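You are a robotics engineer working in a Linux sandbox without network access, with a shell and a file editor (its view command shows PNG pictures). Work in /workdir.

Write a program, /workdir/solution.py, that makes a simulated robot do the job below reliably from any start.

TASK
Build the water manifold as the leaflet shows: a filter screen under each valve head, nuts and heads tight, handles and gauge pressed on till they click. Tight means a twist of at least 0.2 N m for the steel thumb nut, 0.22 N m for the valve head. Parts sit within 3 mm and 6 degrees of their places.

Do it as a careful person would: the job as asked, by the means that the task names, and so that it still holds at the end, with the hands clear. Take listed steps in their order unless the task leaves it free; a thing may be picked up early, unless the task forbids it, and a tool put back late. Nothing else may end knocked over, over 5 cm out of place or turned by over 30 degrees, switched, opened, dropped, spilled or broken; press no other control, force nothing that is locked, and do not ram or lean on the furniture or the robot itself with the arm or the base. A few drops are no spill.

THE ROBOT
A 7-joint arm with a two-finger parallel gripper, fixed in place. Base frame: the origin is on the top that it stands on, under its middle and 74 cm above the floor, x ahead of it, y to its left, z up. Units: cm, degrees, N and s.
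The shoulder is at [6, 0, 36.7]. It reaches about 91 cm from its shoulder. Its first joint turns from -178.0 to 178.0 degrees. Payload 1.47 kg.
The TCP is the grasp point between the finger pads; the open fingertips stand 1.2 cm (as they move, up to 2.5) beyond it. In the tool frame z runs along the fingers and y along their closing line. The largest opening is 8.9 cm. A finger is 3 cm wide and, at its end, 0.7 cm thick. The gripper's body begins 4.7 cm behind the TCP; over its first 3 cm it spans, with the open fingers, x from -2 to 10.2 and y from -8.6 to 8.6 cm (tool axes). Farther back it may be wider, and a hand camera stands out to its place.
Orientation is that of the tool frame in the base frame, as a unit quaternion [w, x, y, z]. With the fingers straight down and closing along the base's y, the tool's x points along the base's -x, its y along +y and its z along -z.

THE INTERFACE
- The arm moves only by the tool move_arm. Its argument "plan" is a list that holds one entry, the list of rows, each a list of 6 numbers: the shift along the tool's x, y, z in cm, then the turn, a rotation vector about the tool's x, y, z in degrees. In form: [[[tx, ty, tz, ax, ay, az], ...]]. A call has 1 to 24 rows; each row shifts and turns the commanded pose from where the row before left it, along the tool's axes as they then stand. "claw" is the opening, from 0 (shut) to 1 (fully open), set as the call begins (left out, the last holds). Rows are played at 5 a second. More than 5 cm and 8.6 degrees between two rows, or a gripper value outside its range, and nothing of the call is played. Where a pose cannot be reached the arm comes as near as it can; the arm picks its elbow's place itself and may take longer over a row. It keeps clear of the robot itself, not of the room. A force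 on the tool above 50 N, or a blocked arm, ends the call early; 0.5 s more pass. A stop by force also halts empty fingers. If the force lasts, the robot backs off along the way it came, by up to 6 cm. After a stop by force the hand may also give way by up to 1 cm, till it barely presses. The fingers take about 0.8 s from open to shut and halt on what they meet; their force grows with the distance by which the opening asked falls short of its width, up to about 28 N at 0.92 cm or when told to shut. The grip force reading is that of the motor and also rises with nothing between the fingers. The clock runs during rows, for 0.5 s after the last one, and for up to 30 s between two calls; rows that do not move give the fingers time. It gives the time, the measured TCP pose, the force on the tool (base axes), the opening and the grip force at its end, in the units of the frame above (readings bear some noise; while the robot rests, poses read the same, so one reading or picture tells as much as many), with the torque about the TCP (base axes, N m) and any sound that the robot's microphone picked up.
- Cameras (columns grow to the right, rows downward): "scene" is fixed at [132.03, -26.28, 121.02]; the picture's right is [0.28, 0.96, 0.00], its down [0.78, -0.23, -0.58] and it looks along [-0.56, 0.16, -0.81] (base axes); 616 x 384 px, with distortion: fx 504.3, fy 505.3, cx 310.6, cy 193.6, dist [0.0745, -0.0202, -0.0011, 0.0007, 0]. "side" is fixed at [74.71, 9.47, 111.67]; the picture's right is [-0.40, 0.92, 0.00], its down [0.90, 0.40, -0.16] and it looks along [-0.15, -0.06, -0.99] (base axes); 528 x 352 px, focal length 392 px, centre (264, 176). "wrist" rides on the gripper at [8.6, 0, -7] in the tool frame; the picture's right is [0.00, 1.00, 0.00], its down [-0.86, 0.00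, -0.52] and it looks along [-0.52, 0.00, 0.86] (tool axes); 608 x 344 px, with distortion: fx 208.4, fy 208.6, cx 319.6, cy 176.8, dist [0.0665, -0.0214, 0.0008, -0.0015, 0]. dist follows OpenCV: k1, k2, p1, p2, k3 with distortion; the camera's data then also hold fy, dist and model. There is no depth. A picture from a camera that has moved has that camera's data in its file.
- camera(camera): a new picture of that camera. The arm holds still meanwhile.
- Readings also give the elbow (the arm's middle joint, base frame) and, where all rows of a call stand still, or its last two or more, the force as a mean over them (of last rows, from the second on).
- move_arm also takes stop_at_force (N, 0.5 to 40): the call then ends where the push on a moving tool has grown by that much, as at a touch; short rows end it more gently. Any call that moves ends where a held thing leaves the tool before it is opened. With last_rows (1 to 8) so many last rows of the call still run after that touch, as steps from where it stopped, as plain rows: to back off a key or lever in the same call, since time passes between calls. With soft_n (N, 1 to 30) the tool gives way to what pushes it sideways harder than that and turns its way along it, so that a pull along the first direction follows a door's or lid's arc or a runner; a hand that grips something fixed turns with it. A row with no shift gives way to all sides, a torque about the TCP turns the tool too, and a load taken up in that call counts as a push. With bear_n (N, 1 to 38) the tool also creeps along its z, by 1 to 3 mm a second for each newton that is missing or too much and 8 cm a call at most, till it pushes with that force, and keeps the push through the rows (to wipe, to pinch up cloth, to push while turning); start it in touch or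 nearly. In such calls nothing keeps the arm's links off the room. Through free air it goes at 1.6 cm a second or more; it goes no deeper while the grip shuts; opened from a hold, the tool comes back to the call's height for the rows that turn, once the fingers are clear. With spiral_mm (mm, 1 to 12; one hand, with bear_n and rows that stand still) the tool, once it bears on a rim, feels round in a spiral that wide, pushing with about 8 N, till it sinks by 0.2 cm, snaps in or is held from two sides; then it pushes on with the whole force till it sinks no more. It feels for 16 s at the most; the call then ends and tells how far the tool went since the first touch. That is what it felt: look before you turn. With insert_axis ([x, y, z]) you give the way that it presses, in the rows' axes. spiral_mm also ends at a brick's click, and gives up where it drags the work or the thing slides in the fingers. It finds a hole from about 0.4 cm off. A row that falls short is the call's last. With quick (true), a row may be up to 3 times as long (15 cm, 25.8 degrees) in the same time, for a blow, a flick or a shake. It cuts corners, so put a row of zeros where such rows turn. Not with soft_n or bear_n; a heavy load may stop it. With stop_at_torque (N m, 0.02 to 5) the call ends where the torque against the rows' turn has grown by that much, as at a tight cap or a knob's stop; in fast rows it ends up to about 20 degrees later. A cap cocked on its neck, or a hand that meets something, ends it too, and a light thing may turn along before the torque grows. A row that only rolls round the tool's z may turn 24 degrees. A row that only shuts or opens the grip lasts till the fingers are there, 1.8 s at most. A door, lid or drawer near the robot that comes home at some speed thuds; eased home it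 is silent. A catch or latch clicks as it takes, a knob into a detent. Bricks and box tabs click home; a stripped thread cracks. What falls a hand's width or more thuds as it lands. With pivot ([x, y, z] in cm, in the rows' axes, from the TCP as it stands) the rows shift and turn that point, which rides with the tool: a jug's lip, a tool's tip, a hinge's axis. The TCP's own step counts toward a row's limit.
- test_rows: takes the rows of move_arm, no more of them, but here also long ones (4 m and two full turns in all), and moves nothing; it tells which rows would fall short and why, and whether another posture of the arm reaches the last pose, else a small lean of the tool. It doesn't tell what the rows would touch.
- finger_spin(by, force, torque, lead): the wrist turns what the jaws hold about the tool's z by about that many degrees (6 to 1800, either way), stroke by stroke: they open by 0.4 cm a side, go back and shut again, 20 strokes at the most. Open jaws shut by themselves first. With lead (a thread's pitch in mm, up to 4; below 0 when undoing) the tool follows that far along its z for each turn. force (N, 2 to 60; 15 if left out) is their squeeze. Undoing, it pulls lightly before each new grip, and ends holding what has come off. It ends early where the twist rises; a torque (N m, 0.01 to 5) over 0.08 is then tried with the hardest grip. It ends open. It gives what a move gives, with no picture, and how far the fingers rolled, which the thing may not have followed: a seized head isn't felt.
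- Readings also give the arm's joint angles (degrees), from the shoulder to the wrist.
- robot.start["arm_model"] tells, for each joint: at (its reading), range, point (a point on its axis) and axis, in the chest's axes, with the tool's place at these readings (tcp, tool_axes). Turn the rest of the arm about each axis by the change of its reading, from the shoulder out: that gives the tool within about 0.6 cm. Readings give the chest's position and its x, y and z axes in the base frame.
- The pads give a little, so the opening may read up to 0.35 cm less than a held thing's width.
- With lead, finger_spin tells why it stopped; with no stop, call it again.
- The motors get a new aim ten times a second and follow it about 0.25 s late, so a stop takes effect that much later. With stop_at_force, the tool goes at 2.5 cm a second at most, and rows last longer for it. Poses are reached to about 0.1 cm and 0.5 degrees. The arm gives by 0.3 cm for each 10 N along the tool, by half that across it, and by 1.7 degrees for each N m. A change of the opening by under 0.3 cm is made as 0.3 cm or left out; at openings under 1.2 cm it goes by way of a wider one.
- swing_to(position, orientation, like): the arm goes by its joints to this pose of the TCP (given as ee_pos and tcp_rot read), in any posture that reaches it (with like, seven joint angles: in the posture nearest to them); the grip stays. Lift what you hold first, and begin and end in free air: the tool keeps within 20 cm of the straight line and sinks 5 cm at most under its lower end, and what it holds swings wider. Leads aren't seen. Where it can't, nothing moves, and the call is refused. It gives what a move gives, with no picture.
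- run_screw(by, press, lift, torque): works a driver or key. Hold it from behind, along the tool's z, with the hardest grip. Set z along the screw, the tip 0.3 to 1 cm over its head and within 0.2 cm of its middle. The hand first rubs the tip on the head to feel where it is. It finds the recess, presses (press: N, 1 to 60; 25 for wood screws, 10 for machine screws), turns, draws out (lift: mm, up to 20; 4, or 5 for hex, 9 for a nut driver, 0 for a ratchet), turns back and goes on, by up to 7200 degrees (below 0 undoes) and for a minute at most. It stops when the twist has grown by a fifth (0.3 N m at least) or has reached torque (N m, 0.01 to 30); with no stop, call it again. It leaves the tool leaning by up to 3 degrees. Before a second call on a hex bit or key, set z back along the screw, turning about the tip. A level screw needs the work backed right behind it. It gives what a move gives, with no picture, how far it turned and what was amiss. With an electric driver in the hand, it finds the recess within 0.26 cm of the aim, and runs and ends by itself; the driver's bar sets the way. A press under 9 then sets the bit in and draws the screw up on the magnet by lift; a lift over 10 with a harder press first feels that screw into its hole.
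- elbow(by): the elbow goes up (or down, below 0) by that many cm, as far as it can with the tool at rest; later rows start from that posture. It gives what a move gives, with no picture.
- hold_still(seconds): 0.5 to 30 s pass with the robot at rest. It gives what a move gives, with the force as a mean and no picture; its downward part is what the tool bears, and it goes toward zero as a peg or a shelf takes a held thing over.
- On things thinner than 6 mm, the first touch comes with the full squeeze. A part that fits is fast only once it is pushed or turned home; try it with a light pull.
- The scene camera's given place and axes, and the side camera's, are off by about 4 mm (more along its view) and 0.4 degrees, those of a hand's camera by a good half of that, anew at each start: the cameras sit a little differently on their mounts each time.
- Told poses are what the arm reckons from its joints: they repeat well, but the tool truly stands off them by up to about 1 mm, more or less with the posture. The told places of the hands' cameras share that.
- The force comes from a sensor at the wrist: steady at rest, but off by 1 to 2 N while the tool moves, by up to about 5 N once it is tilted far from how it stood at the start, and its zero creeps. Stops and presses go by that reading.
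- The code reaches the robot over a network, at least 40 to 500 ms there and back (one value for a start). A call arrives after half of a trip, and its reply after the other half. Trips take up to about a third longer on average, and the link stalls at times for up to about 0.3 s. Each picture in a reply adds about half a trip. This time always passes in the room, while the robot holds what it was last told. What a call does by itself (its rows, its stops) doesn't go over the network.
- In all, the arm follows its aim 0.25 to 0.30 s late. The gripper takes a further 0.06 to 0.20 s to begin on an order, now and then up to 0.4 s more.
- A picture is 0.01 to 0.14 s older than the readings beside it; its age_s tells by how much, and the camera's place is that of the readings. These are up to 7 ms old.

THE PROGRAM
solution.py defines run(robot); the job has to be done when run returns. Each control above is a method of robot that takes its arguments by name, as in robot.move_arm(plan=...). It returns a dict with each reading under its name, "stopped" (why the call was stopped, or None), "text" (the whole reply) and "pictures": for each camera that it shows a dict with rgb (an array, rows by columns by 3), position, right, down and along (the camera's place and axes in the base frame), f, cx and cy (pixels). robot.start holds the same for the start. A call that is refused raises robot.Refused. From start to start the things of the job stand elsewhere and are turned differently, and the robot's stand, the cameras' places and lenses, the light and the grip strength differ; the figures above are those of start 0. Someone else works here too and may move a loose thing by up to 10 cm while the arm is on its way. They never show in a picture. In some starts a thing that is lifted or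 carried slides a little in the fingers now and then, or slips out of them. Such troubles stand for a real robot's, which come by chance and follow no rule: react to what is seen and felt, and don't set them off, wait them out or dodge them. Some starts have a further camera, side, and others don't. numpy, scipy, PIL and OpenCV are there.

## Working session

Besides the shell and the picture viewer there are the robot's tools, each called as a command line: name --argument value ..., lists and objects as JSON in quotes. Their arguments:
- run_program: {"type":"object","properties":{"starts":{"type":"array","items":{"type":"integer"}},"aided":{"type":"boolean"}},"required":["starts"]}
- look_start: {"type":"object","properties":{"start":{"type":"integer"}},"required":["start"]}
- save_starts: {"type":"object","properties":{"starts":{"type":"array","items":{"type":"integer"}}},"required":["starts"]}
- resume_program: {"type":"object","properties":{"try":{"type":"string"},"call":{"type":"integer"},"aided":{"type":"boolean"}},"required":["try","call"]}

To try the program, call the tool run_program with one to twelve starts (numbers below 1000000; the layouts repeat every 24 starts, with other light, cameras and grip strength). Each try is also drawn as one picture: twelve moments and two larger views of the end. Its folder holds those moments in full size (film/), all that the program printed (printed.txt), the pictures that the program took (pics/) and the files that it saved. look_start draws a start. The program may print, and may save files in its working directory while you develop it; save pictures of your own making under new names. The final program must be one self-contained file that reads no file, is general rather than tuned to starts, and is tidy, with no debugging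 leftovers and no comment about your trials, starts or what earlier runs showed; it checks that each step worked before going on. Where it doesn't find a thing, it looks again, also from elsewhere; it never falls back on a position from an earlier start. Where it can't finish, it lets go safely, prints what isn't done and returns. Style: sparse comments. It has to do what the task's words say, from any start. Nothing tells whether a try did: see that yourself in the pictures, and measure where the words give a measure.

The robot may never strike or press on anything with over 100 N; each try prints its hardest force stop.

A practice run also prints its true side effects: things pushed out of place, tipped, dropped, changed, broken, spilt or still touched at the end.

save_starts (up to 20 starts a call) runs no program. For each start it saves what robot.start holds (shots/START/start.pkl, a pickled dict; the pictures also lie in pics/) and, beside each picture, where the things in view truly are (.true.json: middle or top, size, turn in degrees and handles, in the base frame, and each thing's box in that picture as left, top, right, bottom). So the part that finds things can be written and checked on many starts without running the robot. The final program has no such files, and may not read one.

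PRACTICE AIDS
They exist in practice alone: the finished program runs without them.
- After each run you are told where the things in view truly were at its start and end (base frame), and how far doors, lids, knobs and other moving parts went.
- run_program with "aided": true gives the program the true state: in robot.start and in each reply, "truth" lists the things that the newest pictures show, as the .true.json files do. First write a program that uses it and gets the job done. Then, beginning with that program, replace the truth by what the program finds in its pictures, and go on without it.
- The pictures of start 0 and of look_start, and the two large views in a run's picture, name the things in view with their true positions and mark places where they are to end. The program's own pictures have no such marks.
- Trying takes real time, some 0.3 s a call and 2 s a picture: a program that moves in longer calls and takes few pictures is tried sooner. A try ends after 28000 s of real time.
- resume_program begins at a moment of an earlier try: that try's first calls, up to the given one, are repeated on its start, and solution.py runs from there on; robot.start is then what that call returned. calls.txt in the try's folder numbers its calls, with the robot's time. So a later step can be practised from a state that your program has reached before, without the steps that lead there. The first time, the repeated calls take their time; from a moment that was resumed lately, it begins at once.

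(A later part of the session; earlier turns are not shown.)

```bash
cd /workdir && cat src/p4_arm.py
```

```text
# ---------------------------------------------------------------- the arm

class Kinematics:
    """Forward and inverse kinematics, for many postures at once."""

    def __init__(self, start):
        model = start["arm_model"]
        chest = pose(start["chest position"], np.array(start["chest axes"]).T)
        self.at = np.array(model["at"])
        self.points = apply(chest, model["point"])
        self.axes = unit(np.array(model["axis"]) @ chest[:3, :3].T)
        axes = np.array(model["tool_axes"])
        self.tool = chest @ pose(model["tcp"], frame(axes[2], axes[0]))
        self.low, self.high = (np.array(model["range"]) + (7, -7)).T
        self.low[3] = 33  # short of a straight elbow

    def forward(self, joints):
        """Tool poses, and a point on each joint's axis with that axis."""
        change = np.radians(np.atleast_2d(joints) - self.at)
        n = len(change)
        turns = Rotation.from_rotvec((change[..., None] * self.axes).reshape(-1, 3)).as_matrix()
        turns = turns.reshape(n, 7, 3, 3)
        R, t = np.broadcast_to(np.eye(3), (n, 3, 3)), np.zeros((n, 3))
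        points, axes = [], []
        for i in range(7):
            points.append(R @ self.points[i] + t)
            axes.append(R @ self.axes[i])
            R = R @ turns[:, i]
            t = points[-1] - R @ self.points[i]
        T = np.tile(np.eye(4), (n, 1, 1))
        T[:, :3, :3], T[:, :3, 3] = R, t
        return T @ self.tool, np.stack(points, 1), np.stack(axes, 1)

    def solve(self, targets, seeds, swivel=0.05, rounds=25, leeway=0):
        """Postures near the seeds that reach the targets, and which of them are usable."""
        targets = np.asarray(targets).reshape(-1, 4, 4)
        q = np.array(np.broadcast_to(seeds, (len(targets), 7)), float)
        freedom = np.array([1, 1, swivel, 1, 1, 1, 1])
        miss = np.ones(len(q))
        for _ in range(rounds):
            busy = np.flatnonzero(miss > 0.02)
            if not len(busy):
                break
            T, points, axes = self.forward(q[busy])
            error = np.c_[targets[busy, :3, 3] - T[:, :3, 3],
                          20 * rotvec(targets[busy, :3, :3] @ T[:, :3, :3].transpose(0, 2, 1))]
            miss[busy] = np.linalg.norm(error, axis=1)
            Jt = np.concatenate([np.cross(axes, T[:, None, :3, 3] - points), 20 * axes], 2) * freedom[:, None]
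            damping = (0.05 + 0.3 * miss[busy])[:, None, None] * np.eye(6)
            step = Jt @ np.linalg.solve(Jt.transpose(0, 2, 1) @ Jt + damping, error[..., None])
            step = np.degrees(step[..., 0]) * freedom
            q[busy] += step / np.maximum(1, np.abs(step).max(1, keepdims=True) / 30)
            q[:, 3] = np.maximum(q[:, 3], self.low[3] - 4)
        return q, (miss < 0.1) & ((q >= self.low - leeway) & (q <= self.high + leeway)).all(1)

    def postures(self, targets, swivel=0):
        """Elbow-up postures for these tool poses, and which of them are usable."""
        targets = np.asarray(targets).reshape(-1, 4, 4)
        wrist = targets[:, :3, 3] - 24 * targets[:, :3, 2] - SHOULDER
        bearing = np.degrees(np.arctan2(wrist[:, 1], wrist[:, 0]))
        R = targets[:, :3, :3]
        yaw = np.degrees(np.arctan2(R[:, 1, 0] + R[:, 0, 1], R[:, 0, 0] - R[:, 1, 1]))
        seeds = np.tile([0.0, 30, swivel, 105, 0, 45, 0], (len(targets), 1))
        seeds[:, 0], seeds[:, 6] = bearing - 0.7 * swivel, wrap(bearing - yaw)
        q = self.solve(targets, seeds)[0]
        q[:, [4, 6]] = wrap(q[:, [4, 6]])
        return self.solve(targets, q, rounds=5)

    def links(self, joints):
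        """Centres and radii of balls that cover the arm from the shoulder to the wrist."""
        _, points, axes = self.forward(joints)
        shoulder, elbow, wrist = points[:, 1], points[:, 3], points[:, 5]
        upper, hinge, fore, across = axes[:, 2], axes[:, 3], axes[:, 4], axes[:, 5]
        balls = [(shoulder, 6.5), (shoulder + 8 * axes[:, 1], 6), (shoulder + 10 * upper + 5 * axes[:, 1], 6),
                 (shoulder + 18 * upper, 6), (elbow + 4 * hinge - 4 * upper, 6), (elbow, 6), (elbow - 8 * hinge, 6),
                 (wrist - 26 * fore - 6 * hinge, 6.5), (wrist - 26 * fore, 5.5), (wrist - 19 * fore, 5.5),
                 (wrist - 12 * fore - 4 * across, 5.5), (wrist - 6 * fore - 8 * across, 4.5),
                 (wrist - 8 * across, 5), (wrist - 3 * across, 5), (wrist + 2 * across, 5.5)]
        return np.stack([b[0] for b in balls], 1), np.array([b[1] for b in balls])


class Thing:
    """A part, and where it is taken to be."""

    def __init__(self, kind, T):
        self.kind, self.pose, self.fitted = kind, T, False
        self.support, self.failures = 0, 0
        self.missed = []  # tool poses of grips that failed


class Scene:
    """What stands in the room, and how far the robot keeps from it."""

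    def __init__(self):
        self.bench = self.bracket = self.leaflet = None
        self.things, self.last_seen = [], {}
        self.bumps = []  # places where something unseen was felt

    def of(self, kind):
        return [t for t in self.things if t.kind is kind]

    def loose(self, kind):
        return [t for t in self.of(kind) if not t.fitted]

    def forget(self, thing):
        self.things.remove(thing)
        self.last_seen[thing.kind] = thing.pose[:3, 3]

    def furniture(self):
        return [(STAND, np.eye(4)), (LEAFLET_STAND, self.leaflet)]

    def settled(self, kind, T):
        """The pose made exact where the part stands upright, or a bar lies on a face, on level ground."""
        if kind is SCREENS and T[2, 2] < 0 or kind is CLAMPS and T[2, 2] < T[2, 1]:
            T = T @ rolled(180)
        face = rolled(kind.face(T))
        level = self.ground(T[None, :3, 3])[0] - apply(face, kind.shape.corners)[:, 2].min()
        if (abs(T[2, 3] - level) > 0.35 or abs(T[2, 0]) * kind.shape.radius > 0.4
                or angle(T[2, :3], face[2, :3]) > (18 if kind is CLAMPS else 10)):
            return T
        return flat_pose(*T[:2, 3], level, heading(T[:3, 0])) @ face

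    def bodies(self, skip=()):
        things = [(t.kind.shape, t.pose) for t in self.things if t not in skip]
        return things + ([(BRACKET, self.bracket)] if self.bracket is not None else [])

    def near(self, point, reach, skip=()):
        return [(shape, T) for shape, T in self.bodies(skip) if length(T[:3, 3] - point) < shape.radius + reach]

    def assembly(self, point):
        """The bracket and what is fitted to it, as far as they lie near a point, in the bracket's frame."""
        bodies = [(BRACKET, self.bracket)] + [(t.kind.shape, t.pose) for t in self.things if t.fitted]
        return Shape(*(s.at(inverse(self.bracket) @ T) for shape, T in bodies for s in shape.solids
                       if not s.smooth or length(apply(T, s.corners) - point).min() < 9))

    def move_bracket(self, T):
        for thing in self.things:
            if thing.fitted:
                thing.pose = T @ inverse(self.bracket) @ thing.pose
        self.bracket = T

    def ground(self, points):
        """The height of the table, the mat or the bracket's plate under these points."""
        height = np.zeros(points.shape[:-1])
        for solid, T in ((BENCH.solids[1], self.bench), (BRACKET.solids[0], self.bracket)):
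            local, low, high = apply(inverse(T), points), solid.corners.min(0), solid.corners.max(0)
            height[((local > low) & (local < high))[..., :2].all(-1)] = high[2]
        return height

    def furniture_gaps(self, points):
        gaps = [STAND.gap(points) - 0.8]
        gaps.append(points[..., 2] - 12 if self.bench is None else BENCH.gap(apply(inverse(self.bench), points)))
        if self.leaflet is not None:
            gaps.append(LEAFLET_STAND.gap(apply(inverse(self.leaflet), points)) - 0.8)
        return np.min(gaps, 0)

    def gap(self, points, skip=()):
        """The least distance of these points from anything."""
        points = points.reshape(-1, 3)
        least = self.furniture_gaps(points).min()
        points = points[points[:, 2] < 16]
        for shape, T in self.bodies(skip):
            near = points[np.linalg.norm(points - T[:3, 3], axis=1) < shape.radius + 3]
            if len(near):
                least = min(least, shape.gap(apply(inverse(T), near)).min())
        return least

    def cloud(self, centre, skip=()):
        """Points on the things round a place."""
        points = np.vstack([apply(T, shape.cloud) for shape, T in self.bodies(skip)])
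        return points[np.linalg.norm(points - centre, axis=1) < 16]

    def hand_gap(self, tool, opening, cloud):
        """The hand's least distance from a cloud of points and, but for its fingertips, from the furniture."""
        shape, points = hand_model(round(opening, 1))
        local = apply(inverse(tool), cloud)
        local = local[(local[:, 2] < 4) & ((np.abs(local[:, 0]) < 3) | (local[:, 2] < -3))]
        least = self.furniture_gaps(apply(tool, points[points[:, 2] < 0])).min() - 0.3
        return min(least, shape.gap(local).min()) if len(local) else least

    def arm_gaps(self, centres, radii):
        """For each posture's balls, their least distance from the parts' height, the robot's stand and the leaflet."""
        gaps = centres[..., 2] - 9
        gaps[:, 4:] = np.minimum(gaps[:, 4:], STAND.gap(centres[:, 4:]))
        if self.leaflet is not None:
            gaps = np.minimum(gaps, leaflet_distance(apply(inverse(self.leaflet), centres)))
        return (gaps - radii).min(-1)


def leaflet_distance(points):
    slope = unit([0, 15.1, 26.5])
    nearest = np.clip(points[..., :1], -21.1, 21.1) * X + np.clip(points @ slope, 0, 30.5)[..., None] * slope
    return np.linalg.norm(points - nearest, axis=-1)


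def row_between(A, B):
    step = inverse(A) @ B
    return [float(v) for v in np.r_[step[:3, 3], np.degrees(rotvec(step[:3, :3]))]]


def straight(A, B, step=4.5, degrees=8.0):
    """Evenly spaced poses after A, up to B."""
    twist = twist_between(A, B)
    n = int(np.ceil(max(distance(A, B) / step, np.degrees(np.linalg.norm(twist[3:])) / degrees, 1)))
    return [nudged(A, twist * (i + 1) / n) for i in range(n)]


def a_row_apart(poses):
    """The numbers of as few of these close-set poses as rows can join."""
    picks = [0]
    for i in range(1, len(poses) - 1):
        row = np.array(row_between(poses[picks[-1]], poses[i + 1]))
        if length(row[:3]) > 4.9 or length(row[3:]) > 8.5:
            picks.append(i)
    return picks + [len(poses) - 1]


STILL = [0.0] * 6
WIDEST = 8.87


class Arm:
    """Moves the arm and keeps its latest readings."""

    def __init__(self, robot, scene):
        self.robot, self.scene = robot, scene
        self.kin = Kinematics(robot.start)
        self.load, self.clicks = None, 0
        self.read(robot.start)

    def read(self, reply):
        w, x, y, z = reply["tcp_rot"]
        self.tool = pose(reply["ee_pos"], Rotation.from_quat([x, y, z, w]).as_matrix())
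        self.joints = np.array(reply["joint angles"])
        self.opening = reply["finger_gap"]
        self.force = np.array(reply["force"])
        self.clicks += any(word in reply["text"].partition("heard")[2] for word in ("snap", "click"))
        self.stopped = reply["stopped"] or ""
        self.reply = reply  #DEV
        return reply

    def play(self, rows, opening=None, **options):
        if opening is not None:
            options["claw"] = float(np.clip(opening / WIDEST, 0, 1))
        return self.read(self.robot.move_arm(plan=[rows], **options))

    def grip(self, opening):
        self.play([STILL] * 3, opening)

    def follow(self, poses, **options):
        """Goes through the poses; tells whether nothing stopped it."""
        poses = list(poses)
        while poses:
            poses = straight(self.tool, poses[0], 4.95, 8.5) + poses[1:]
            leg, poses = poses[:23], poses[23:]
            self.play([row_between(a, b) for a, b in zip([self.tool] + leg, leg)] + [STILL], **options)
            options.pop("opening", None)
            if self.stopped or not self.is_at(leg[-1], 1.2, 4):
                return False
        return True

    def is_at(self, T, cm, degrees):
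        return distance(self.tool, T) < cm and np.linalg.norm(twist_between(self.tool, T)[3:]) < np.radians(degrees)

    def line(self, target, step=3.0, **options):
        return self.follow(straight(self.tool, target, step), **options)

    def swing(self, joints):
        """Tells whether the robot took the order."""
        T = self.kin.forward(joints)[0][0]
        x, y, z, w = Rotation.from_matrix(T[:3, :3]).as_quat()
        try:
            self.read(self.robot.swing_to(position=T[:3, 3].tolist(), orientation=[w, x, y, z], like=joints.tolist()))
        except self.robot.Refused:
            note('     swing refused', self.joints, joints.round())  #DEV
            return False
        if not self.stopped:
            self.play([STILL])
        return True

    def room(self, joints, opening):
        """The least distance of arm, hand and load from the scene, over these postures."""
        points, skip = hand_model(round(opening, 1))[1], ()
        if self.load:
            thing, hold = self.load
            points, skip = np.vstack([points, apply(hold, thing.kind.shape.wire(2.0))]), (thing,)
        points = apply_each(self.kin.forward(joints)[0], points)
        return min(self.scene.gap(points, skip), self.scene.arm_gaps(*self.kin.links(joints)).min())

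    def raised(self, joints, height):
        """A posture with the tool that much higher, drawn toward mid-reach."""
        T = self.kin.forward(joints)[0][0]
        out = (T[:3, 3] - SHOULDER) * (1, 1, 0)
        reach = np.linalg.norm(out)
        pull = np.clip(np.clip(reach, 36, 62) - reach, -0.6 * height, 0.6 * height)
        q, usable = self.kin.solve(shifted(T, height * Z + pull * unit(out)), joints, leeway=5)
        return q[0] if usable[0] else self.raised(joints, height - 4) if height > 4 else joints

    def route(self, start, goal, opening):
        """Postures along a free way from start to goal."""
        need = min(2.0, self.room(start, opening) - 0.2, self.room(goal, opening) - 0.2)
        middle = (start + goal) / 2
        lifts = ((0, 0), (0, 5), (5, 0), (6, 6), (12, 12), (20, 20), (30, 30))
        detours = [[]] + [[np.r_[middle[0], 10, 0, 105, q[4:6], middle[6]]] for q in (middle, np.r_[[0] * 5, 65])]
        best, most = None, min(0.8, 0.7 * need)
        for detour, (rise, fall) in itertools.product(detours, lifts):
            stops = [start, self.raised(start, rise), *detour, self.raised(goal, fall), goal]
            path = np.vstack([np.linspace(a, b, int(np.abs(b - a).max()) + 2) for a, b in zip(stops, stops[1:])])
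            room = self.room(path[::2], opening)
            if room >= need:
                return path
            if room > most:
                best, most = path, room
        return best

    def drift(self, postures):
        """How far the links would stray from these postures if led by rows, and the room they would have."""
        led = [self.joints]
        for T in self.kin.forward(postures)[0]:
            led.append(self.kin.solve(T, led[-1], swivel=1, rounds=5)[0][0])
        centres, radii = self.kin.links(np.array(led[1:]))
        return length(centres - self.kin.links(postures)[0]).max(1), self.scene.arm_gaps(centres, radii)

    def travel(self, goal, opening=None):
        """Goes by a free way to a posture: by rows, or by a swing where rows would let the elbow stray."""
        path = self.route(self.joints, goal, max(self.opening, opening or 0))
        if path is None:
            return False
        path = path[a_row_apart(self.kin.forward(path)[0])]
        tools, gaps = self.kin.forward(path)[0], self.scene.arm_gaps(*self.kin.links(path))
        done = 1
        while done < len(path):
            stray, room = self.drift(path[done:])
            steady = np.cumprod((stray < 8) & (room > np.minimum(gaps[done:] - 0.7, 7))).sum()
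            end = min(done + (steady or 3), len(path))
            if steady or not self.swing(path[end - 1]):
                if not steady and room[:3].min() < min(1, gaps[done - 1] - 0.2):
                    return False
                self.follow(tools[done:end], opening=opening)
                opening = None
            if self.stopped or not self.is_at(tools[end - 1], 1.2, 4):
                say('travel fails', self, done, end, len(path), self.reply['text'].split('\n')[9][:90], self.joints, path[end - 1].round())  #DEV
                if "blocked" in self.stopped:
                    here = np.argmin([distance(self.tool, T) for T in tools[:end]])
                    self.follow(tools[:max(here, 1)][:-3:-1])
                return False
            done = end
        if opening is not None and abs(opening - self.opening) > 0.3:
            self.grip(opening)
        return True
```

```bash
cd /workdir && cat src/p6_grasp.py
```

```text
# ---------------------------------------------------------------- choosing grips and places

ABOVE = 5.0
STEEP = -np.cos(np.radians(69))
PITCHES = np.arange(-180, 180, 7.5)
YAWS = range(0, 360, 15)
SPARE_OPENING = {2.4: 0, 1.6: 0.3, 1.0: 1.2, 0.6: 3}  # cm beyond the part's width: cost
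Grasp = collections.namedtuple("Grasp", "cost tool hold opening joints goal")
Placing = collections.namedtuple("Placing", "cost pose joints")
Goal = collections.namedtuple("Goal", "poses costs final")


def fingertips(*openings):
    return np.array([(x, side * (gap / 2 + y), tip_depth(gap))
                     for gap in openings for x in (-1.5, -0.5, 0.5, 1.5) for side in (-1, 1) for y in (0, 0.7)])


@functools.lru_cache(None)
def pad_grips(kind):
    """Tool poses in the part's frame that close along its y, a row for each pitch, and how poor each hold is."""
    low, high = kind.band
    tip = tip_depth(kind.width)
    offsets = list(itertools.product(np.linspace(-1.5, 1.5, 13), np.arange(-0.4, 1.3, 0.1)))
    grips = np.array([[pose((low + high) / 2 * Z, turn(Y, pitch) @ downward(0)) @ pose((across, 0, depth - tip))
                       for across, depth in offsets] for pitch in PITCHES])
    band = apply_each(np.linalg.inv(grips), np.outer(np.linspace(low, high, 20), Z))
    margin = np.minimum(1.5 - np.abs(band[..., 0]), tip - band[..., 2])
    cover = ramp(margin, 0, 0.15).mean(-1)
    costs = 4 * (1 - cover) ** 1.5 + 2 * ramp(-margin.max(-1), -0.9, 0) ** 2 + np.abs(offsets) @ (0.4, 0.1)
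    return grips, np.where(cover * (high - low) > 0.45, costs, np.inf)


def stances(thing, exact):
    """Ways to set the jaws: (the part's pose once they have shut, the grip's place on the part, cost)."""
    T, kind = thing.pose, thing.kind
    if kind.long:
        face = kind.face(T)
        slides = {0: 0, 2: 0.5, 4.5: 1.5} if kind is CLAMPS else {2.6: 0} if face else {0: 0, 1: 2.5, 2: 6}
        turns = [(0, 0)] if exact else [(0, roll) for roll in (0, -8, 8, -16, 16)]
        if kind is CLAMPS and not exact:
            turns += itertools.product((-45, -32, -18, 18, 32, 45), (-8, 0, 8))
        return [(nudged(T @ pose(way * x * X), np.r_[[0] * 5, np.radians(yaw)]) @ pose(-way * x * X),
                 pose(way * x * X, turn(X, roll - face) @ turn(Z, spin)), cost + (roll / 11) ** 2 + abs(yaw) / 10)
                for yaw, roll in turns for spin in (0, 180)
                for x, cost in slides.items() for way in ((1, -1) if x else (1,))]
    level = heading(T[2, :2]) if abs(T[2, 2]) < 0.98 else 0
    ends = [T, T @ pose(rotation=turn(Z, level) @ turn(Y, 180) @ turn(Z, -level))] if kind is SCREENS else [T]
    on_corners = kind is HEADS and T[2, 2] > 0.98
    return [(end, flat_pose(0, 0, 0, level + spin), on_corners * abs(wrap(spin, 60)) / 6)
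            for end in ends for spin in YAWS]


def span_between_jaws(thing, tool):
    """The opening at which the jaws would first touch the part; a clamp bar may lie askew between them."""
    sine = min(abs(tool[:3, 1] @ thing.pose[:3, 0]), 0.9) * thing.kind.long
    return (thing.kind.width + 3.1 * sine) / np.sqrt(1 - sine ** 2)


def likeness(tools, tool):
    """Near 1 for tool poses whose fingers stand like those of the given one, else near 0."""
    sines = [length(np.cross(tools[:, :3, i], tool[:3, i])) for i in (1, 2)]
    return np.exp(-length(tools[:, :3, 3] - tool[:3, 3]) / 2 - 3 * sines[0] - sines[1])


def tightness(gap):
    return np.where(gap < 0.08, np.inf, 4 * np.maximum(0, 0.8 - gap) ** 2 + 0.3 * np.maximum(0, 2 - gap))


def grazing(gaps):
    return np.where(gaps > 0.1, 1.3 * ramp(-gaps, -0.3, -0.1), np.inf)


class Planner:
    """Chooses how to take a part so that it can also be put where it has to go."""

    def __init__(self, arm, scene):
        self.arm, self.kin, self.scene = arm, arm.kin, scene

    def postures_above(self, tools):
        """Postures a little above these tool poses, and their costs; infinite where either is out of reach."""
        joints, usable = self.kin.postures(tools)
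        above, reached = self.kin.solve(pose(ABOVE * Z) @ tools, joints, rounds=8)
        costs = awkwardness(joints) + 2 * ramp(tools[:, 2, 2], -1, 0) + 2 * ramp(tools[:, 2, 2], -0.58, STEEP)
        costs += ramp(-tools[:, 2, 0], 0.1, 0.6)  # the camera comes low
        costs += tightness(np.minimum(*(self.scene.arm_gaps(*self.kin.links(q)) for q in (joints, above))) - 0.7)
        return above, np.where(usable & reached & (np.abs(above - joints).max(1) < 30), costs, np.inf)

    def crowding(self, tool, opening, cloud):
        return tightness(min(self.scene.hand_gap(shifted(tool, up * Z), opening, cloud) for up in (0, 1.5, ABOVE)))

    def placing(self, thing, hold, goal, start):
        """The best of the goal's poses for a part that is held so; None if none will do."""
        kind = thing.kind
        spin = np.eye(4) if kind.long else flat_pose(0, 0, 0, -90 - heading(hold[1, :2]))
        poses = goal.poses @ spin
        tools = poses @ inverse(hold)
        joints, costs = self.postures_above(tools)
        costs += goal.costs + joint_time(joints, start) / 5
        if goal.final and kind.thread:
            costs += np.abs(joints[:, 6] + 50) / 25
        best = None
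        for i in np.argsort(costs):
            if costs[i] >= (best.cost if best else np.inf):
                break
            cloud = self.scene.cloud(poses[i, :3, 3], (thing,))
            cost = costs[i] + self.crowding(tools[i], kind.width + 1.4, cloud)
            if cost < (best.cost if best else np.inf):
                best = Placing(cost, poses[i], joints[i])
        return best

    def seat_goal(self, kind, seat):
        yaws = YAWS if not kind.long else (0, 180) if kind is CLAMPS else (0,)
        height = kind.rim - 0.35 if kind is SCREENS else kind.entered
        return Goal(np.array([seat @ flat_pose(0, 0, height, yaw) for yaw in yaws]), 0, True)

    def free_spots(self, thing):
        """Bare places on the mat that the arm reaches with ease."""
        spots = level_grid(np.arange(MAT_SPAN[0] + 5, MAT_SPAN[1] - 4.9, 1.5),
                           np.arange(MAT_SPAN[2] + 5, MAT_SPAN[3] - 3.9, 1.5), MAT_TOP).reshape(-1, 3)
        inset, exposed = MAT_SPAN[1] - np.abs(spots[:, 0]), ramp(TABLE_EDGE - spots[:, 1], -20, -8)
        spots = apply(self.scene.bench, spots)
        bodies = self.scene.bodies((thing,)) + [(LEAFLET_STAND, self.scene.leaflet)]
        room = np.min([shape.gap(apply(inverse(T), spots + 0.4 * Z)) for shape, T in bodies], 0)
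        room = np.minimum(room, inset + 2) - thing.kind.shape.radius
        reach = length((spots - SHOULDER)[:, :2])
        costs = (12 * ramp(-room, -6, 0) ** 2 + 10 * ramp(np.abs(reach - 50), 8, 22) ** 2
                 + length(spots - thing.pose[:3, 3]) / 40 + 1.5 * exposed + 50 * (room < 0.5))
        costs += sum(3 * (length(spots - bump) < 7) for bump in self.scene.bumps)
        chosen = []
        for ranking, most in ((costs, 2), (costs + 9 * self.crosses(thing, spots), 3)):
            for i in np.argsort(ranking)[:150]:
                if len(chosen) < most and costs[i] < costs.min() + 4 and all(length(spots[i] - s) > 7 for s in chosen):
                    chosen.append(spots[i])
        return chosen

    def crosses(self, thing, spots):
        """For each spot, whether the part's way there leads over the bracket."""
        ways = apply(inverse(self.scene.bracket), np.linspace(thing.pose[:3, 3], spots, 20))
        return (np.abs(ways[..., :2]) < (13.5, 9.5)).all(-1).any(0)

    def rest_goal(self, thing, tilt, cost):
        """Poses on the bare mat with the part's axis tilted so far; a bar keeps the face that it lay on."""
        shape, face = thing.kind.shape, thing.kind.face(thing.pose)
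        rests = resting([tilt], YAWS) @ turn(X, face)
        poses = np.array([pose(spot - (shape.corners @ R[2]).min() * Z, R)
                          for spot in self.free_spots(thing) for R in rests])
        costs = cost + 1.5 * self.crosses(thing, poses[:, :3, 3])
        costs += [tightness(self.scene.gap(apply(T, shape.cloud) + 0.8 * Z, (thing,))) for T in poses]
        if face:
            ahead = level_grid(np.linspace(-1, 1, 9) * shape.radius, (-3, -5, -7), 0)
            costs += [4 * (self.scene.gap(apply(T @ rolled(-face), ahead), (thing,)) < 0.6) for T in poses]
        return Goal(poses, costs + (self.raising_costs(thing, poses) if abs(tilt) > 45 else 0), False)

    def raising_costs(self, thing, poses):
        """How hard it would be to stand the part up from each of these lying poses."""
        costs = []
        for lean, camera in ((55, Z), (35, -Z)):
            ways = [turn(np.cross(Z, T[:3, 2]), lean) @ -Z for T in poses]
            tools = np.array([pose(T[:3, 3] - 2.5 * way + 0.5 * Z, frame(way, camera)) for T, way in zip(poses, ways)])
            costs.append([cost if np.isinf(cost) else
                          cost + self.crowding(tool, thing.kind.width + 1.6, self.scene.cloud(tool[:3, 3], (thing,)))
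                          for tool, cost in zip(tools, self.postures_above(tools)[1])])
        return np.minimum(np.min(costs, 0), 10)

    def grasp(self, thing, goal):
        """The best grasp with which the part can be brought to one of the goal's poses; None if there is none."""
        kind = thing.kind
        grips, poor = pad_grips(kind)
        tips = apply_each(grips, fingertips(kind.width, kind.width + 1.6))
        placed = goal.poses[0] @ rolled(-kind.face(thing.pose))
        if goal.final:
            poor = np.where(tips[..., 2].min(-1) >= kind.floor, poor, np.inf)
        else:
            poor = poor + grazing(apply(placed, tips)[..., 2].min(-1) - MAT_TOP)
        poor = np.where((placed @ grips)[..., 2, 2] < STEEP, poor, np.inf)
        if goal.final and kind.thread:
            poor = np.where((PITCHES == 0)[:, None] & (np.abs(grips[..., 0, 3]) < 0.01), poor, np.inf)
        options, on_bench = [], inverse(self.scene.bench)
        for T, place, cost in stances(thing, goal.final):
            for row in np.flatnonzero(((T @ place @ grips[:, 0])[:, 2, 2] < STEEP) & np.isfinite(poor).any(1)):
                cells = np.flatnonzero(np.isfinite(poor[row]))
                costs = poor[row, cells] + grazing(BENCH.gap(apply(on_bench @ T @ place, tips[row, cells])).min(-1))
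                if np.isfinite(costs.min()):
                    grip = place @ grips[row, cells[costs.argmin()]]
                    options.append((cost + costs.min(), T @ grip, inverse(grip)))
        return self.best_grasp(thing, goal, *map(np.array, zip(*options))) if options else None

    def best_grasp(self, thing, goal, costs, tools, holds):
        joints, awkward = self.postures_above(tools)
        costs = costs + awkward + 4 * np.abs(tools[:, 2, 1]) + 5 * sum(likeness(tools, T) for T in thing.missed)
        cloud = self.scene.cloud(thing.pose[:3, 3], (thing,))
        picks = []
        for i in np.argsort(costs):
            if np.isinf(costs[i]) or len(picks) >= 60:
                break
            span = span_between_jaws(thing, tools[i])
            openings = ((min(span + spare, WIDEST), cost) for spare, cost in SPARE_OPENING.items())
            cost, opening = min((cost + self.crowding(tools[i], gap, cloud), gap) for gap, cost in openings)
            if span > thing.kind.width + 0.5:
                cost += tightness(self.scene.gap(apply(tools[i] @ holds[i], thing.kind.shape.cloud) + Z, (thing,)))
            if np.isfinite(cost):
                picks.append(Grasp(costs[i] + cost, tools[i], holds[i], opening, joints[i], goal))
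        placed = ((pick, self.placing(thing, pick.hold, goal, pick.joints)) for pick in sorted(picks, key=cost_of))
        whole = (pick._replace(cost=pick.cost + placing.cost) for pick, placing in placed if placing)
        return min(itertools.islice(whole, 8), key=cost_of, default=None)

    def plan(self, thing, seat):
        """A grasp that takes the part to its seat, or else to a better pose on the mat."""
        kind = thing.kind
        grasp = None if kind.face(thing.pose) else self.grasp(thing, self.seat_goal(kind, seat))
        detours = {0: 5} if kind.long else {0: 5, 12: 7, -12: 7, 90: 11, -90: 11, 112: 14, -112: 14}
        for tilt, cost in detours.items():
            if (grasp is None or grasp.cost > cost + 4) and (kind is not GAUGES or abs(tilt) > 45):
                other = self.grasp(thing, self.rest_goal(thing, tilt, cost))
                grasp = min(filter(None, (grasp, other)), key=cost_of, default=None)
        if grasp is None:
            raise Trouble(f"the {kind.name} can't be gripped where it lies")
        return grasp


cost_of = operator.attrgetter("cost")
```

```bash
cd /workdir && cat src/p7_job.py
```

```text
# ---------------------------------------------------------------- handling the parts

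class Hands:
    """Takes parts up, puts them in place and fastens them."""

    def __init__(self, robot, scene, arm, eyes, planner):
        self.robot, self.scene, self.arm, self.eyes, self.planner = robot, scene, arm, eyes, planner
        self.taken = None  # the load's pose in the fingers when they shut
        self.turned = 0  # degrees by which the part in work has been screwed on

    def check_hold(self):
        arm = self.arm
        if arm.load and (arm.opening < arm.load[0].kind.width / 2 or "left the tool" in arm.stopped):
            thing, hold = arm.load
            thing.pose, arm.load = arm.tool @ hold, None
            self.scene.forget(thing)
            raise Trouble(f"the {thing.kind.name} slipped out of the fingers")

    def go(self, joints, opening=None):
        arrived = self.arm.travel(joints, opening)
        self.check_hold()
        if not arrived:
            raise Trouble("the arm didn't get to its place")

    def rise(self, height):
        self.arm.line(shifted(self.arm.tool, height * Z), 1.5)
        self.check_hold()

    def lower(self, tool, slowly, beyond, force):
        """Goes down to a pose and beyond it, till something is in the way; tells how far above the pose it ends."""
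        arm = self.arm
        for _ in range(4):
            before = arm.tool[2, 3] - tool[2, 3]
            above, near = shifted(tool, before * Z), shifted(tool, min(slowly, before) * Z)
            way = straight(arm.tool, above) + straight(above, near, 1.5) + straight(near, shifted(tool, -beyond * Z), 0.15)
            through = arm.follow(way, stop_at_force=force)
            self.check_hold()
            short = arm.tool[2, 3] - tool[2, 3]
            say('lower', arm, short, (arm.tool - tool)[:2, 3])  #DEV
            if through or short < 0.2 or short > before - 0.15 or "blocked" in arm.stopped:
                break
        return short

    def take(self, thing, grasp):
        arm, kind = self.arm, thing.kind
        self.go(grasp.joints, grasp.opening)
        T = self.eyes.recheck(thing)
        tool, thing.pose = T @ inverse(thing.pose) @ grasp.tool, T
        thing.missed.append(tool)
        if self.lower(tool, 0.45, 0, 5) > 0.35:
            raise Trouble(f"the fingers don't get round the {kind.name}")
        if arm.stopped:
            self.rise(tip_depth(kind.width) - tip_depth(arm.opening))
        arm.grip(0)
        say('shut', arm)  #DEV
        if not -0.65 < arm.opening - kind.width < 0.5:
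            arm.grip(grasp.opening)
            raise Trouble(f"the {kind.name} doesn't sit well in the jaws")
        thing.missed.clear()
        self.taken = shifted(grasp.hold, (inverse(arm.tool) @ tool)[:3, 3] * (1, 0, 1))
        arm.load = thing, self.taken
        self.rise(ABOVE)
        say('lifted', arm)  #DEV
        self.eyes.measure_hold(self.eyes.snap(), self.taken)

    def carry(self, goal):
        """Brings the load above one of the goal's poses; returns that pose and a view from there."""
        placing = self.planner.placing(*self.arm.load, goal, self.arm.joints)
        if placing is None:
            raise Trouble("the part can't be put there as it is held")
        self.go(placing.joints)
        say('carried', self.arm)  #DEV
        view = self.eyes.snap()
        self.eyes.measure_hold(view, self.taken)
        return placing.pose, view

    def release(self, face=0):
        arm = self.arm
        thing, hold = arm.load
        thing.pose, arm.load = arm.tool @ hold, None
        arm.grip(thing.kind.width + 1.4)
        say('released', arm)  #DEV
        if face:
            self.tip_over(thing, face)
        self.rise(ABOVE)

    def tip_over(self, thing, face):
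        """With one fingertip, rolls the bar that lies between the jaws onto its next face."""
        arm, kind = self.arm, thing.kind
        edge = -kind.faces[1] / 2
        height = -apply(rolled(face), kind.shape.corners)[:, 2].min()
        level = flat_pose(*thing.pose[:2, 3], MAT_TOP + height, heading(thing.pose[:3, 0]))
        arm.grip(kind.width + 3)
        tips = apply(inverse(level) @ arm.tool, fingertips(arm.opening)[::2])
        tip = min(tips[tips[:, 1] > 0], key=operator.itemgetter(2))
        pivot = np.array([tip[0], -height * np.tan(np.radians(edge)), -height])
        touch = np.array([tip[0], kind.width / 2, 0.15])
        arc = [pivot + turn(X, a) @ (touch - pivot) for a in np.linspace(0, edge + 16, 10)]
        arm.follow([shifted(arm.tool, level[:3, :3] @ (point - tip)) for point in arc], stop_at_force=12)
        say('tipped', arm)  #DEV

    def set_down(self, goal, leeway=0.8):
        T = self.carry(goal)[0]
        thing, hold = self.arm.load
        if self.lower(T @ inverse(hold), 0.6, 0.4, 3) > leeway + 0.7 * thing.kind.long:
            self.scene.bumps.append(T[:3, 3])
            raise Trouble("something lies where the part was to be put down")
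        self.release(thing.kind.face(T))

    def insert(self, seat):
        """Puts the load into its seat, given in the bracket's frame, and lets go of it."""
        arm, scene = self.arm, self.scene
        kind = arm.load[0].kind
        for attempt in range(4):
            T, view = self.carry(self.planner.seat_goal(kind, scene.bracket @ seat))
            seen = self.eyes.align([view], T[:3, 3], [(kind.shape, arm.tool @ arm.load[1])])
            if self.enter(seen @ inverse(scene.bracket) @ T, attempt > 0):
                return self.release()
            self.rise(3)
        raise Trouble(f"the {kind.name} doesn't go into its seat")

    def enter(self, T, feel):
        """Lowers the load to this pose, feeling for the seat if it catches on the rim; tells whether it went in."""
        arm = self.arm
        thing, hold = arm.load
        kind, tool = thing.kind, T @ inverse(hold)
        depth = kind.rim - T[2, 3]
        beyond, allowed = 0.4, min(depth / 2, 0.35)
        if kind is SCREENS:
            beyond = np.clip(apply(tool, fingertips(kind.width))[:, 2].min() - 7.05, 0, 0.8)
        short = self.lower(tool, depth + 0.5, beyond, 8 if kind in (HOT, COLD) else 3)
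        if short > depth + 0.5:
            return False
        if kind.thread or short > allowed:
            before, short = short, self.bear(tool, soft_n=1)
            if allowed < short < before - 0.25:
                short = self.bear(tool, soft_n=1)
        if short > allowed + 0.1 * bool(kind.thread) or kind.thread and feel:
            short = self.bear(tool, spiral_mm=4)
        return self.start_thread() if kind.thread else short < allowed

    def bear(self, tool, **options):
        arm = self.arm
        arm.play([STILL] * 7, bear_n=6, insert_axis=(-arm.tool[2, :3]).tolist(), **options)
        self.check_hold()
        say('bear %s' % options, arm, (arm.tool - tool)[:3, 3], angle(arm.tool[:3, 2], tool[:3, 2]))  #DEV
        return arm.tool[2, 3] - tool[2, 3]

    def start_thread(self):
        """Turns the load onto its thread; tells whether it then resists a light pull."""
        arm = self.arm
        axis = pose((arm.tool @ arm.load[1])[:3, 3])
        turns = [axis @ flat_pose(0, 0, 0, -a) @ inverse(axis) @ arm.tool for a in np.linspace(0, 180, 23)[1:]]
        arm.follow(turns, bear_n=4, stop_at_torque=0.15)
        self.check_hold()
        say('turned', arm)  #DEV
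        self.turned, height = 180, arm.tool[2, 3]
        arm.line(shifted(arm.tool, 0.9 * Z), 0.08, stop_at_force=6)
        self.check_hold()
        say('pulled', arm, arm.tool[2, 3] - height)  #DEV
        return arm.tool[2, 3] < height + 0.4

    def hover(self, thing, opening):
        """Goes above a seated part, the fingers straight down."""
        kind = thing.kind
        hold = inverse(pose((0, 0, kind.band[0] + tip_depth(kind.width)), downward(0)))
        goal = Goal(np.array([flat_pose(*thing.pose[:3, 3], yaw) for yaw in YAWS]), 0, False)
        placing = self.planner.placing(thing, hold, goal, self.arm.joints)
        if placing is None:
            raise Trouble(f"the hand has no room over the {kind.name}")
        self.go(placing.joints, opening)
        return (placing.pose @ inverse(hold))[:3, :3]

    def tighten(self, thing, seat):
        arm, kind = self.arm, thing.kind
        rotation = self.hover(thing, kind.width + 1.4)
        seen = self.eyes.confirm(thing, seat)
        if self.lower(pose(seen[:3, 3] + (kind.band[0] + tip_depth(kind.width)) * Z, rotation), 0.3, 0, 5) > 0.3:
            raise Trouble(f"the fingers don't get round the {kind.name}")
        whole = 3600 * (kind.entered - kind.home) / kind.thread.lead
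        hold = inverse(arm.tool) @ seen
        for _ in range(6):
            reply = arm.read(self.robot.finger_spin(by=720, lead=kind.thread.lead, torque=kind.thread.torque))
            say('spin', arm)  #DEV
            self.turned += reply["fingers rolled"]
            if arm.stopped or self.turned > 1.3 * whole:
                break
        tight = "torque asked for" in arm.stopped
        if tight and self.turned > 0.6 * whole:
            arm.grip(kind.width + 1.4)
            return self.rise(ABOVE)
        if tight or not arm.stopped:
            self.unscrew(thing, hold)
        if not arm.load:
            arm.grip(kind.width + 1.4)
        raise Trouble(f"the {kind.name} didn't run down its thread and come tight")

    def unscrew(self, thing, hold):
        """Turns the part between the fingers back till it comes off."""
        arm, kind = self.arm, thing.kind
        for _ in range(5):
            reply = arm.read(self.robot.finger_spin(by=-720, lead=-kind.thread.lead))
            say('unspin', arm, reply['stopped'])  #DEV
            self.turned = max(0, self.turned - abs(reply["fingers rolled"]))
            if arm.opening < kind.width + 0.2:
                arm.load, self.turned = (thing, hold), 0
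            if arm.load or arm.stopped:
                break

    def press(self, thing, seat, clicks):
        """Pushes on the part's rim with the fingertips, harder and harder, till it clicks."""
        arm, kind = self.arm, thing.kind
        opening = 2.6 if kind is GAUGES else 1.6
        rotation = self.hover(thing, opening)
        centre = self.eyes.confirm(thing, seat)[:3, 3]
        self.lower(pose(centre + (kind.band[1] + tip_depth(opening)) * Z, rotation), 0.6, 0.6, 3)
        rest = arm.force
        for _ in range(14):
            sideways, missing = (arm.force - rest) * (1, 1, 0), 44 - (arm.force - rest)[2]
            if arm.clicks > clicks or missing < 2:
                break
            arm.line(shifted(arm.tool, sideways / 150 - min(0.25, missing / 30) * Z), 0.13)
            say('press', arm)  #DEV
        self.rise(3.5)
        if arm.clicks == clicks:
            raise Trouble(f"the {kind.name} didn't click")

    def recover(self):
        """Gets the hand empty and clear of everything."""
        arm = self.arm
        tilts = (0, 0, 0, 0) if arm.load and arm.load[0].kind.long else (0, 90, -90, 0, 180, 90, -90)
        for attempt, tilt in enumerate(tilts):
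            with contextlib.suppress(Trouble):
                self.rise(np.clip(16 - arm.tool[2, 3], 0, 4 if arm.load else 8))
                if not arm.load:
                    return
                return self.set_down(self.planner.rest_goal(arm.load[0], tilt, 0), 1 + 0.3 * attempt)
        raise Hopeless("the part in the hand can't be put down")

    def withdraw(self):
        """Lowers what may still be held till it rests, lets go and takes the hand up."""
        arm = self.arm
        with contextlib.suppress(Trouble):
            if arm.load:
                self.lower(shifted(arm.tool, -arm.tool[2, 3] * Z), 15, 0, 3)
                self.release()
        arm.travel(arm.raised(arm.joints, 16))


# ---------------------------------------------------------------- the job

PORTS = [(x, y) for y in (BAR_Y, -BAR_Y) for x in (PORT_X, -PORT_X)]
STEPS = ([(HOT, 0, BAR_Y), (COLD, 0, -BAR_Y)]
         + [(kind, x, 0) for kind in (CLAMPS, NUTS) for x in (STUD_X, -STUD_X)]
         + [(kind, x, y) for kind in (SCREENS, HEADS) for x, y in PORTS]
         + [(REDS if y > 0 else BLUES, x, y) for x, y in PORTS]
         + [(GAUGES, 0, -BAR_Y)])


class Job:
    def __init__(self, robot):
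        self.scene = Scene()
        self.arm = Arm(robot, self.scene)
        self.eyes = Eyes(robot, self.arm, self.scene)
        self.planner = Planner(self.arm, self.scene)
        self.hands = Hands(robot, self.scene, self.arm, self.eyes, self.planner)

    def seat(self, kind, x, y):
        """A seat in the bracket's frame; ports go with their bar as it lies."""
        if y and not kind.long:
            bar, = self.scene.of(HOT if y > 0 else COLD)
            x, y, _ = apply(inverse(self.scene.bracket) @ bar.pose, (x, 0, PORT_TOP))
        return flat_pose(x, y, 0, 90 * (kind is CLAMPS))

    def mount(self, kind, seat):
        scene, hands, clicks = self.scene, self.hands, self.arm.clicks
        hands.turned, brought = 0, False
        probe(self, kind, seat)  #DEV
        for _ in range(14):
            thing = None
            try:
                thing = brought and self.eyes.examine(kind, seat) or self.eyes.locate(kind)
                if not sits(kind, inverse(scene.bracket @ seat) @ thing.pose):
                    grasp = self.planner.plan(thing, scene.bracket @ seat)
                    note('  plan', grasp.cost, 'final' if grasp.goal.final else angle(grasp.goal.poses[0][:3, 2], Z), 'tilt', angle(grasp.tool[:3, 2], -Z), 'open', grasp.opening, 'at', apply(inverse(scene.bracket), thing.pose[:3, 3]), angle(thing.pose[:3, 2], Z))  #DEV
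                    hands.take(thing, grasp)
                    if not grasp.goal.final:
                        hands.set_down(grasp.goal)
                        continue
                    brought = True
                    hands.insert(seat)
                    fault(self, kind, seat)  #DEV
                if kind.thread:
                    hands.tighten(thing, seat)
                elif kind in (REDS, BLUES, GAUGES):
                    hands.press(thing, seat, clicks)
                thing.pose[2, 3] = kind.home
                self.eyes.confirm(thing, seat)
                thing.fitted = True
                return
            except Trouble as trouble:
                print(f"Trying again: {trouble}")
                say('TROUBLE ' + str(trouble), self.arm)  #DEV
                if thing:
                    thing.failures += 1
                hands.recover()
                if isinstance(trouble, Displaced):
                    self.eyes.refind_bracket()
        raise Hopeless(f"the {kind.name} can't be fitted")


def run(robot):
    robot = Counting(robot)  #DEV
    job, steps = Job(robot), list(STEPS)
    try:
        resumed(job, steps)  #DEV
        job.eyes.survey()
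        while steps:
            kind, x, y = steps[0]
            checkpoint(job, steps)  #DEV
            job.mount(kind, job.seat(kind, x, y))
            print(f"Fitted: {kind.name}")
            del steps[0]
    except (Hopeless, robot.Refused) as reason:
        print(f"Stopping: {reason}")
    finally:
        job.hands.withdraw()
        print("Not done: " + ", ".join(kind.name for kind, _, _ in steps) if steps else "The manifold is built.")
        say('END %d left' % len(steps), job.arm)  #DEV
```

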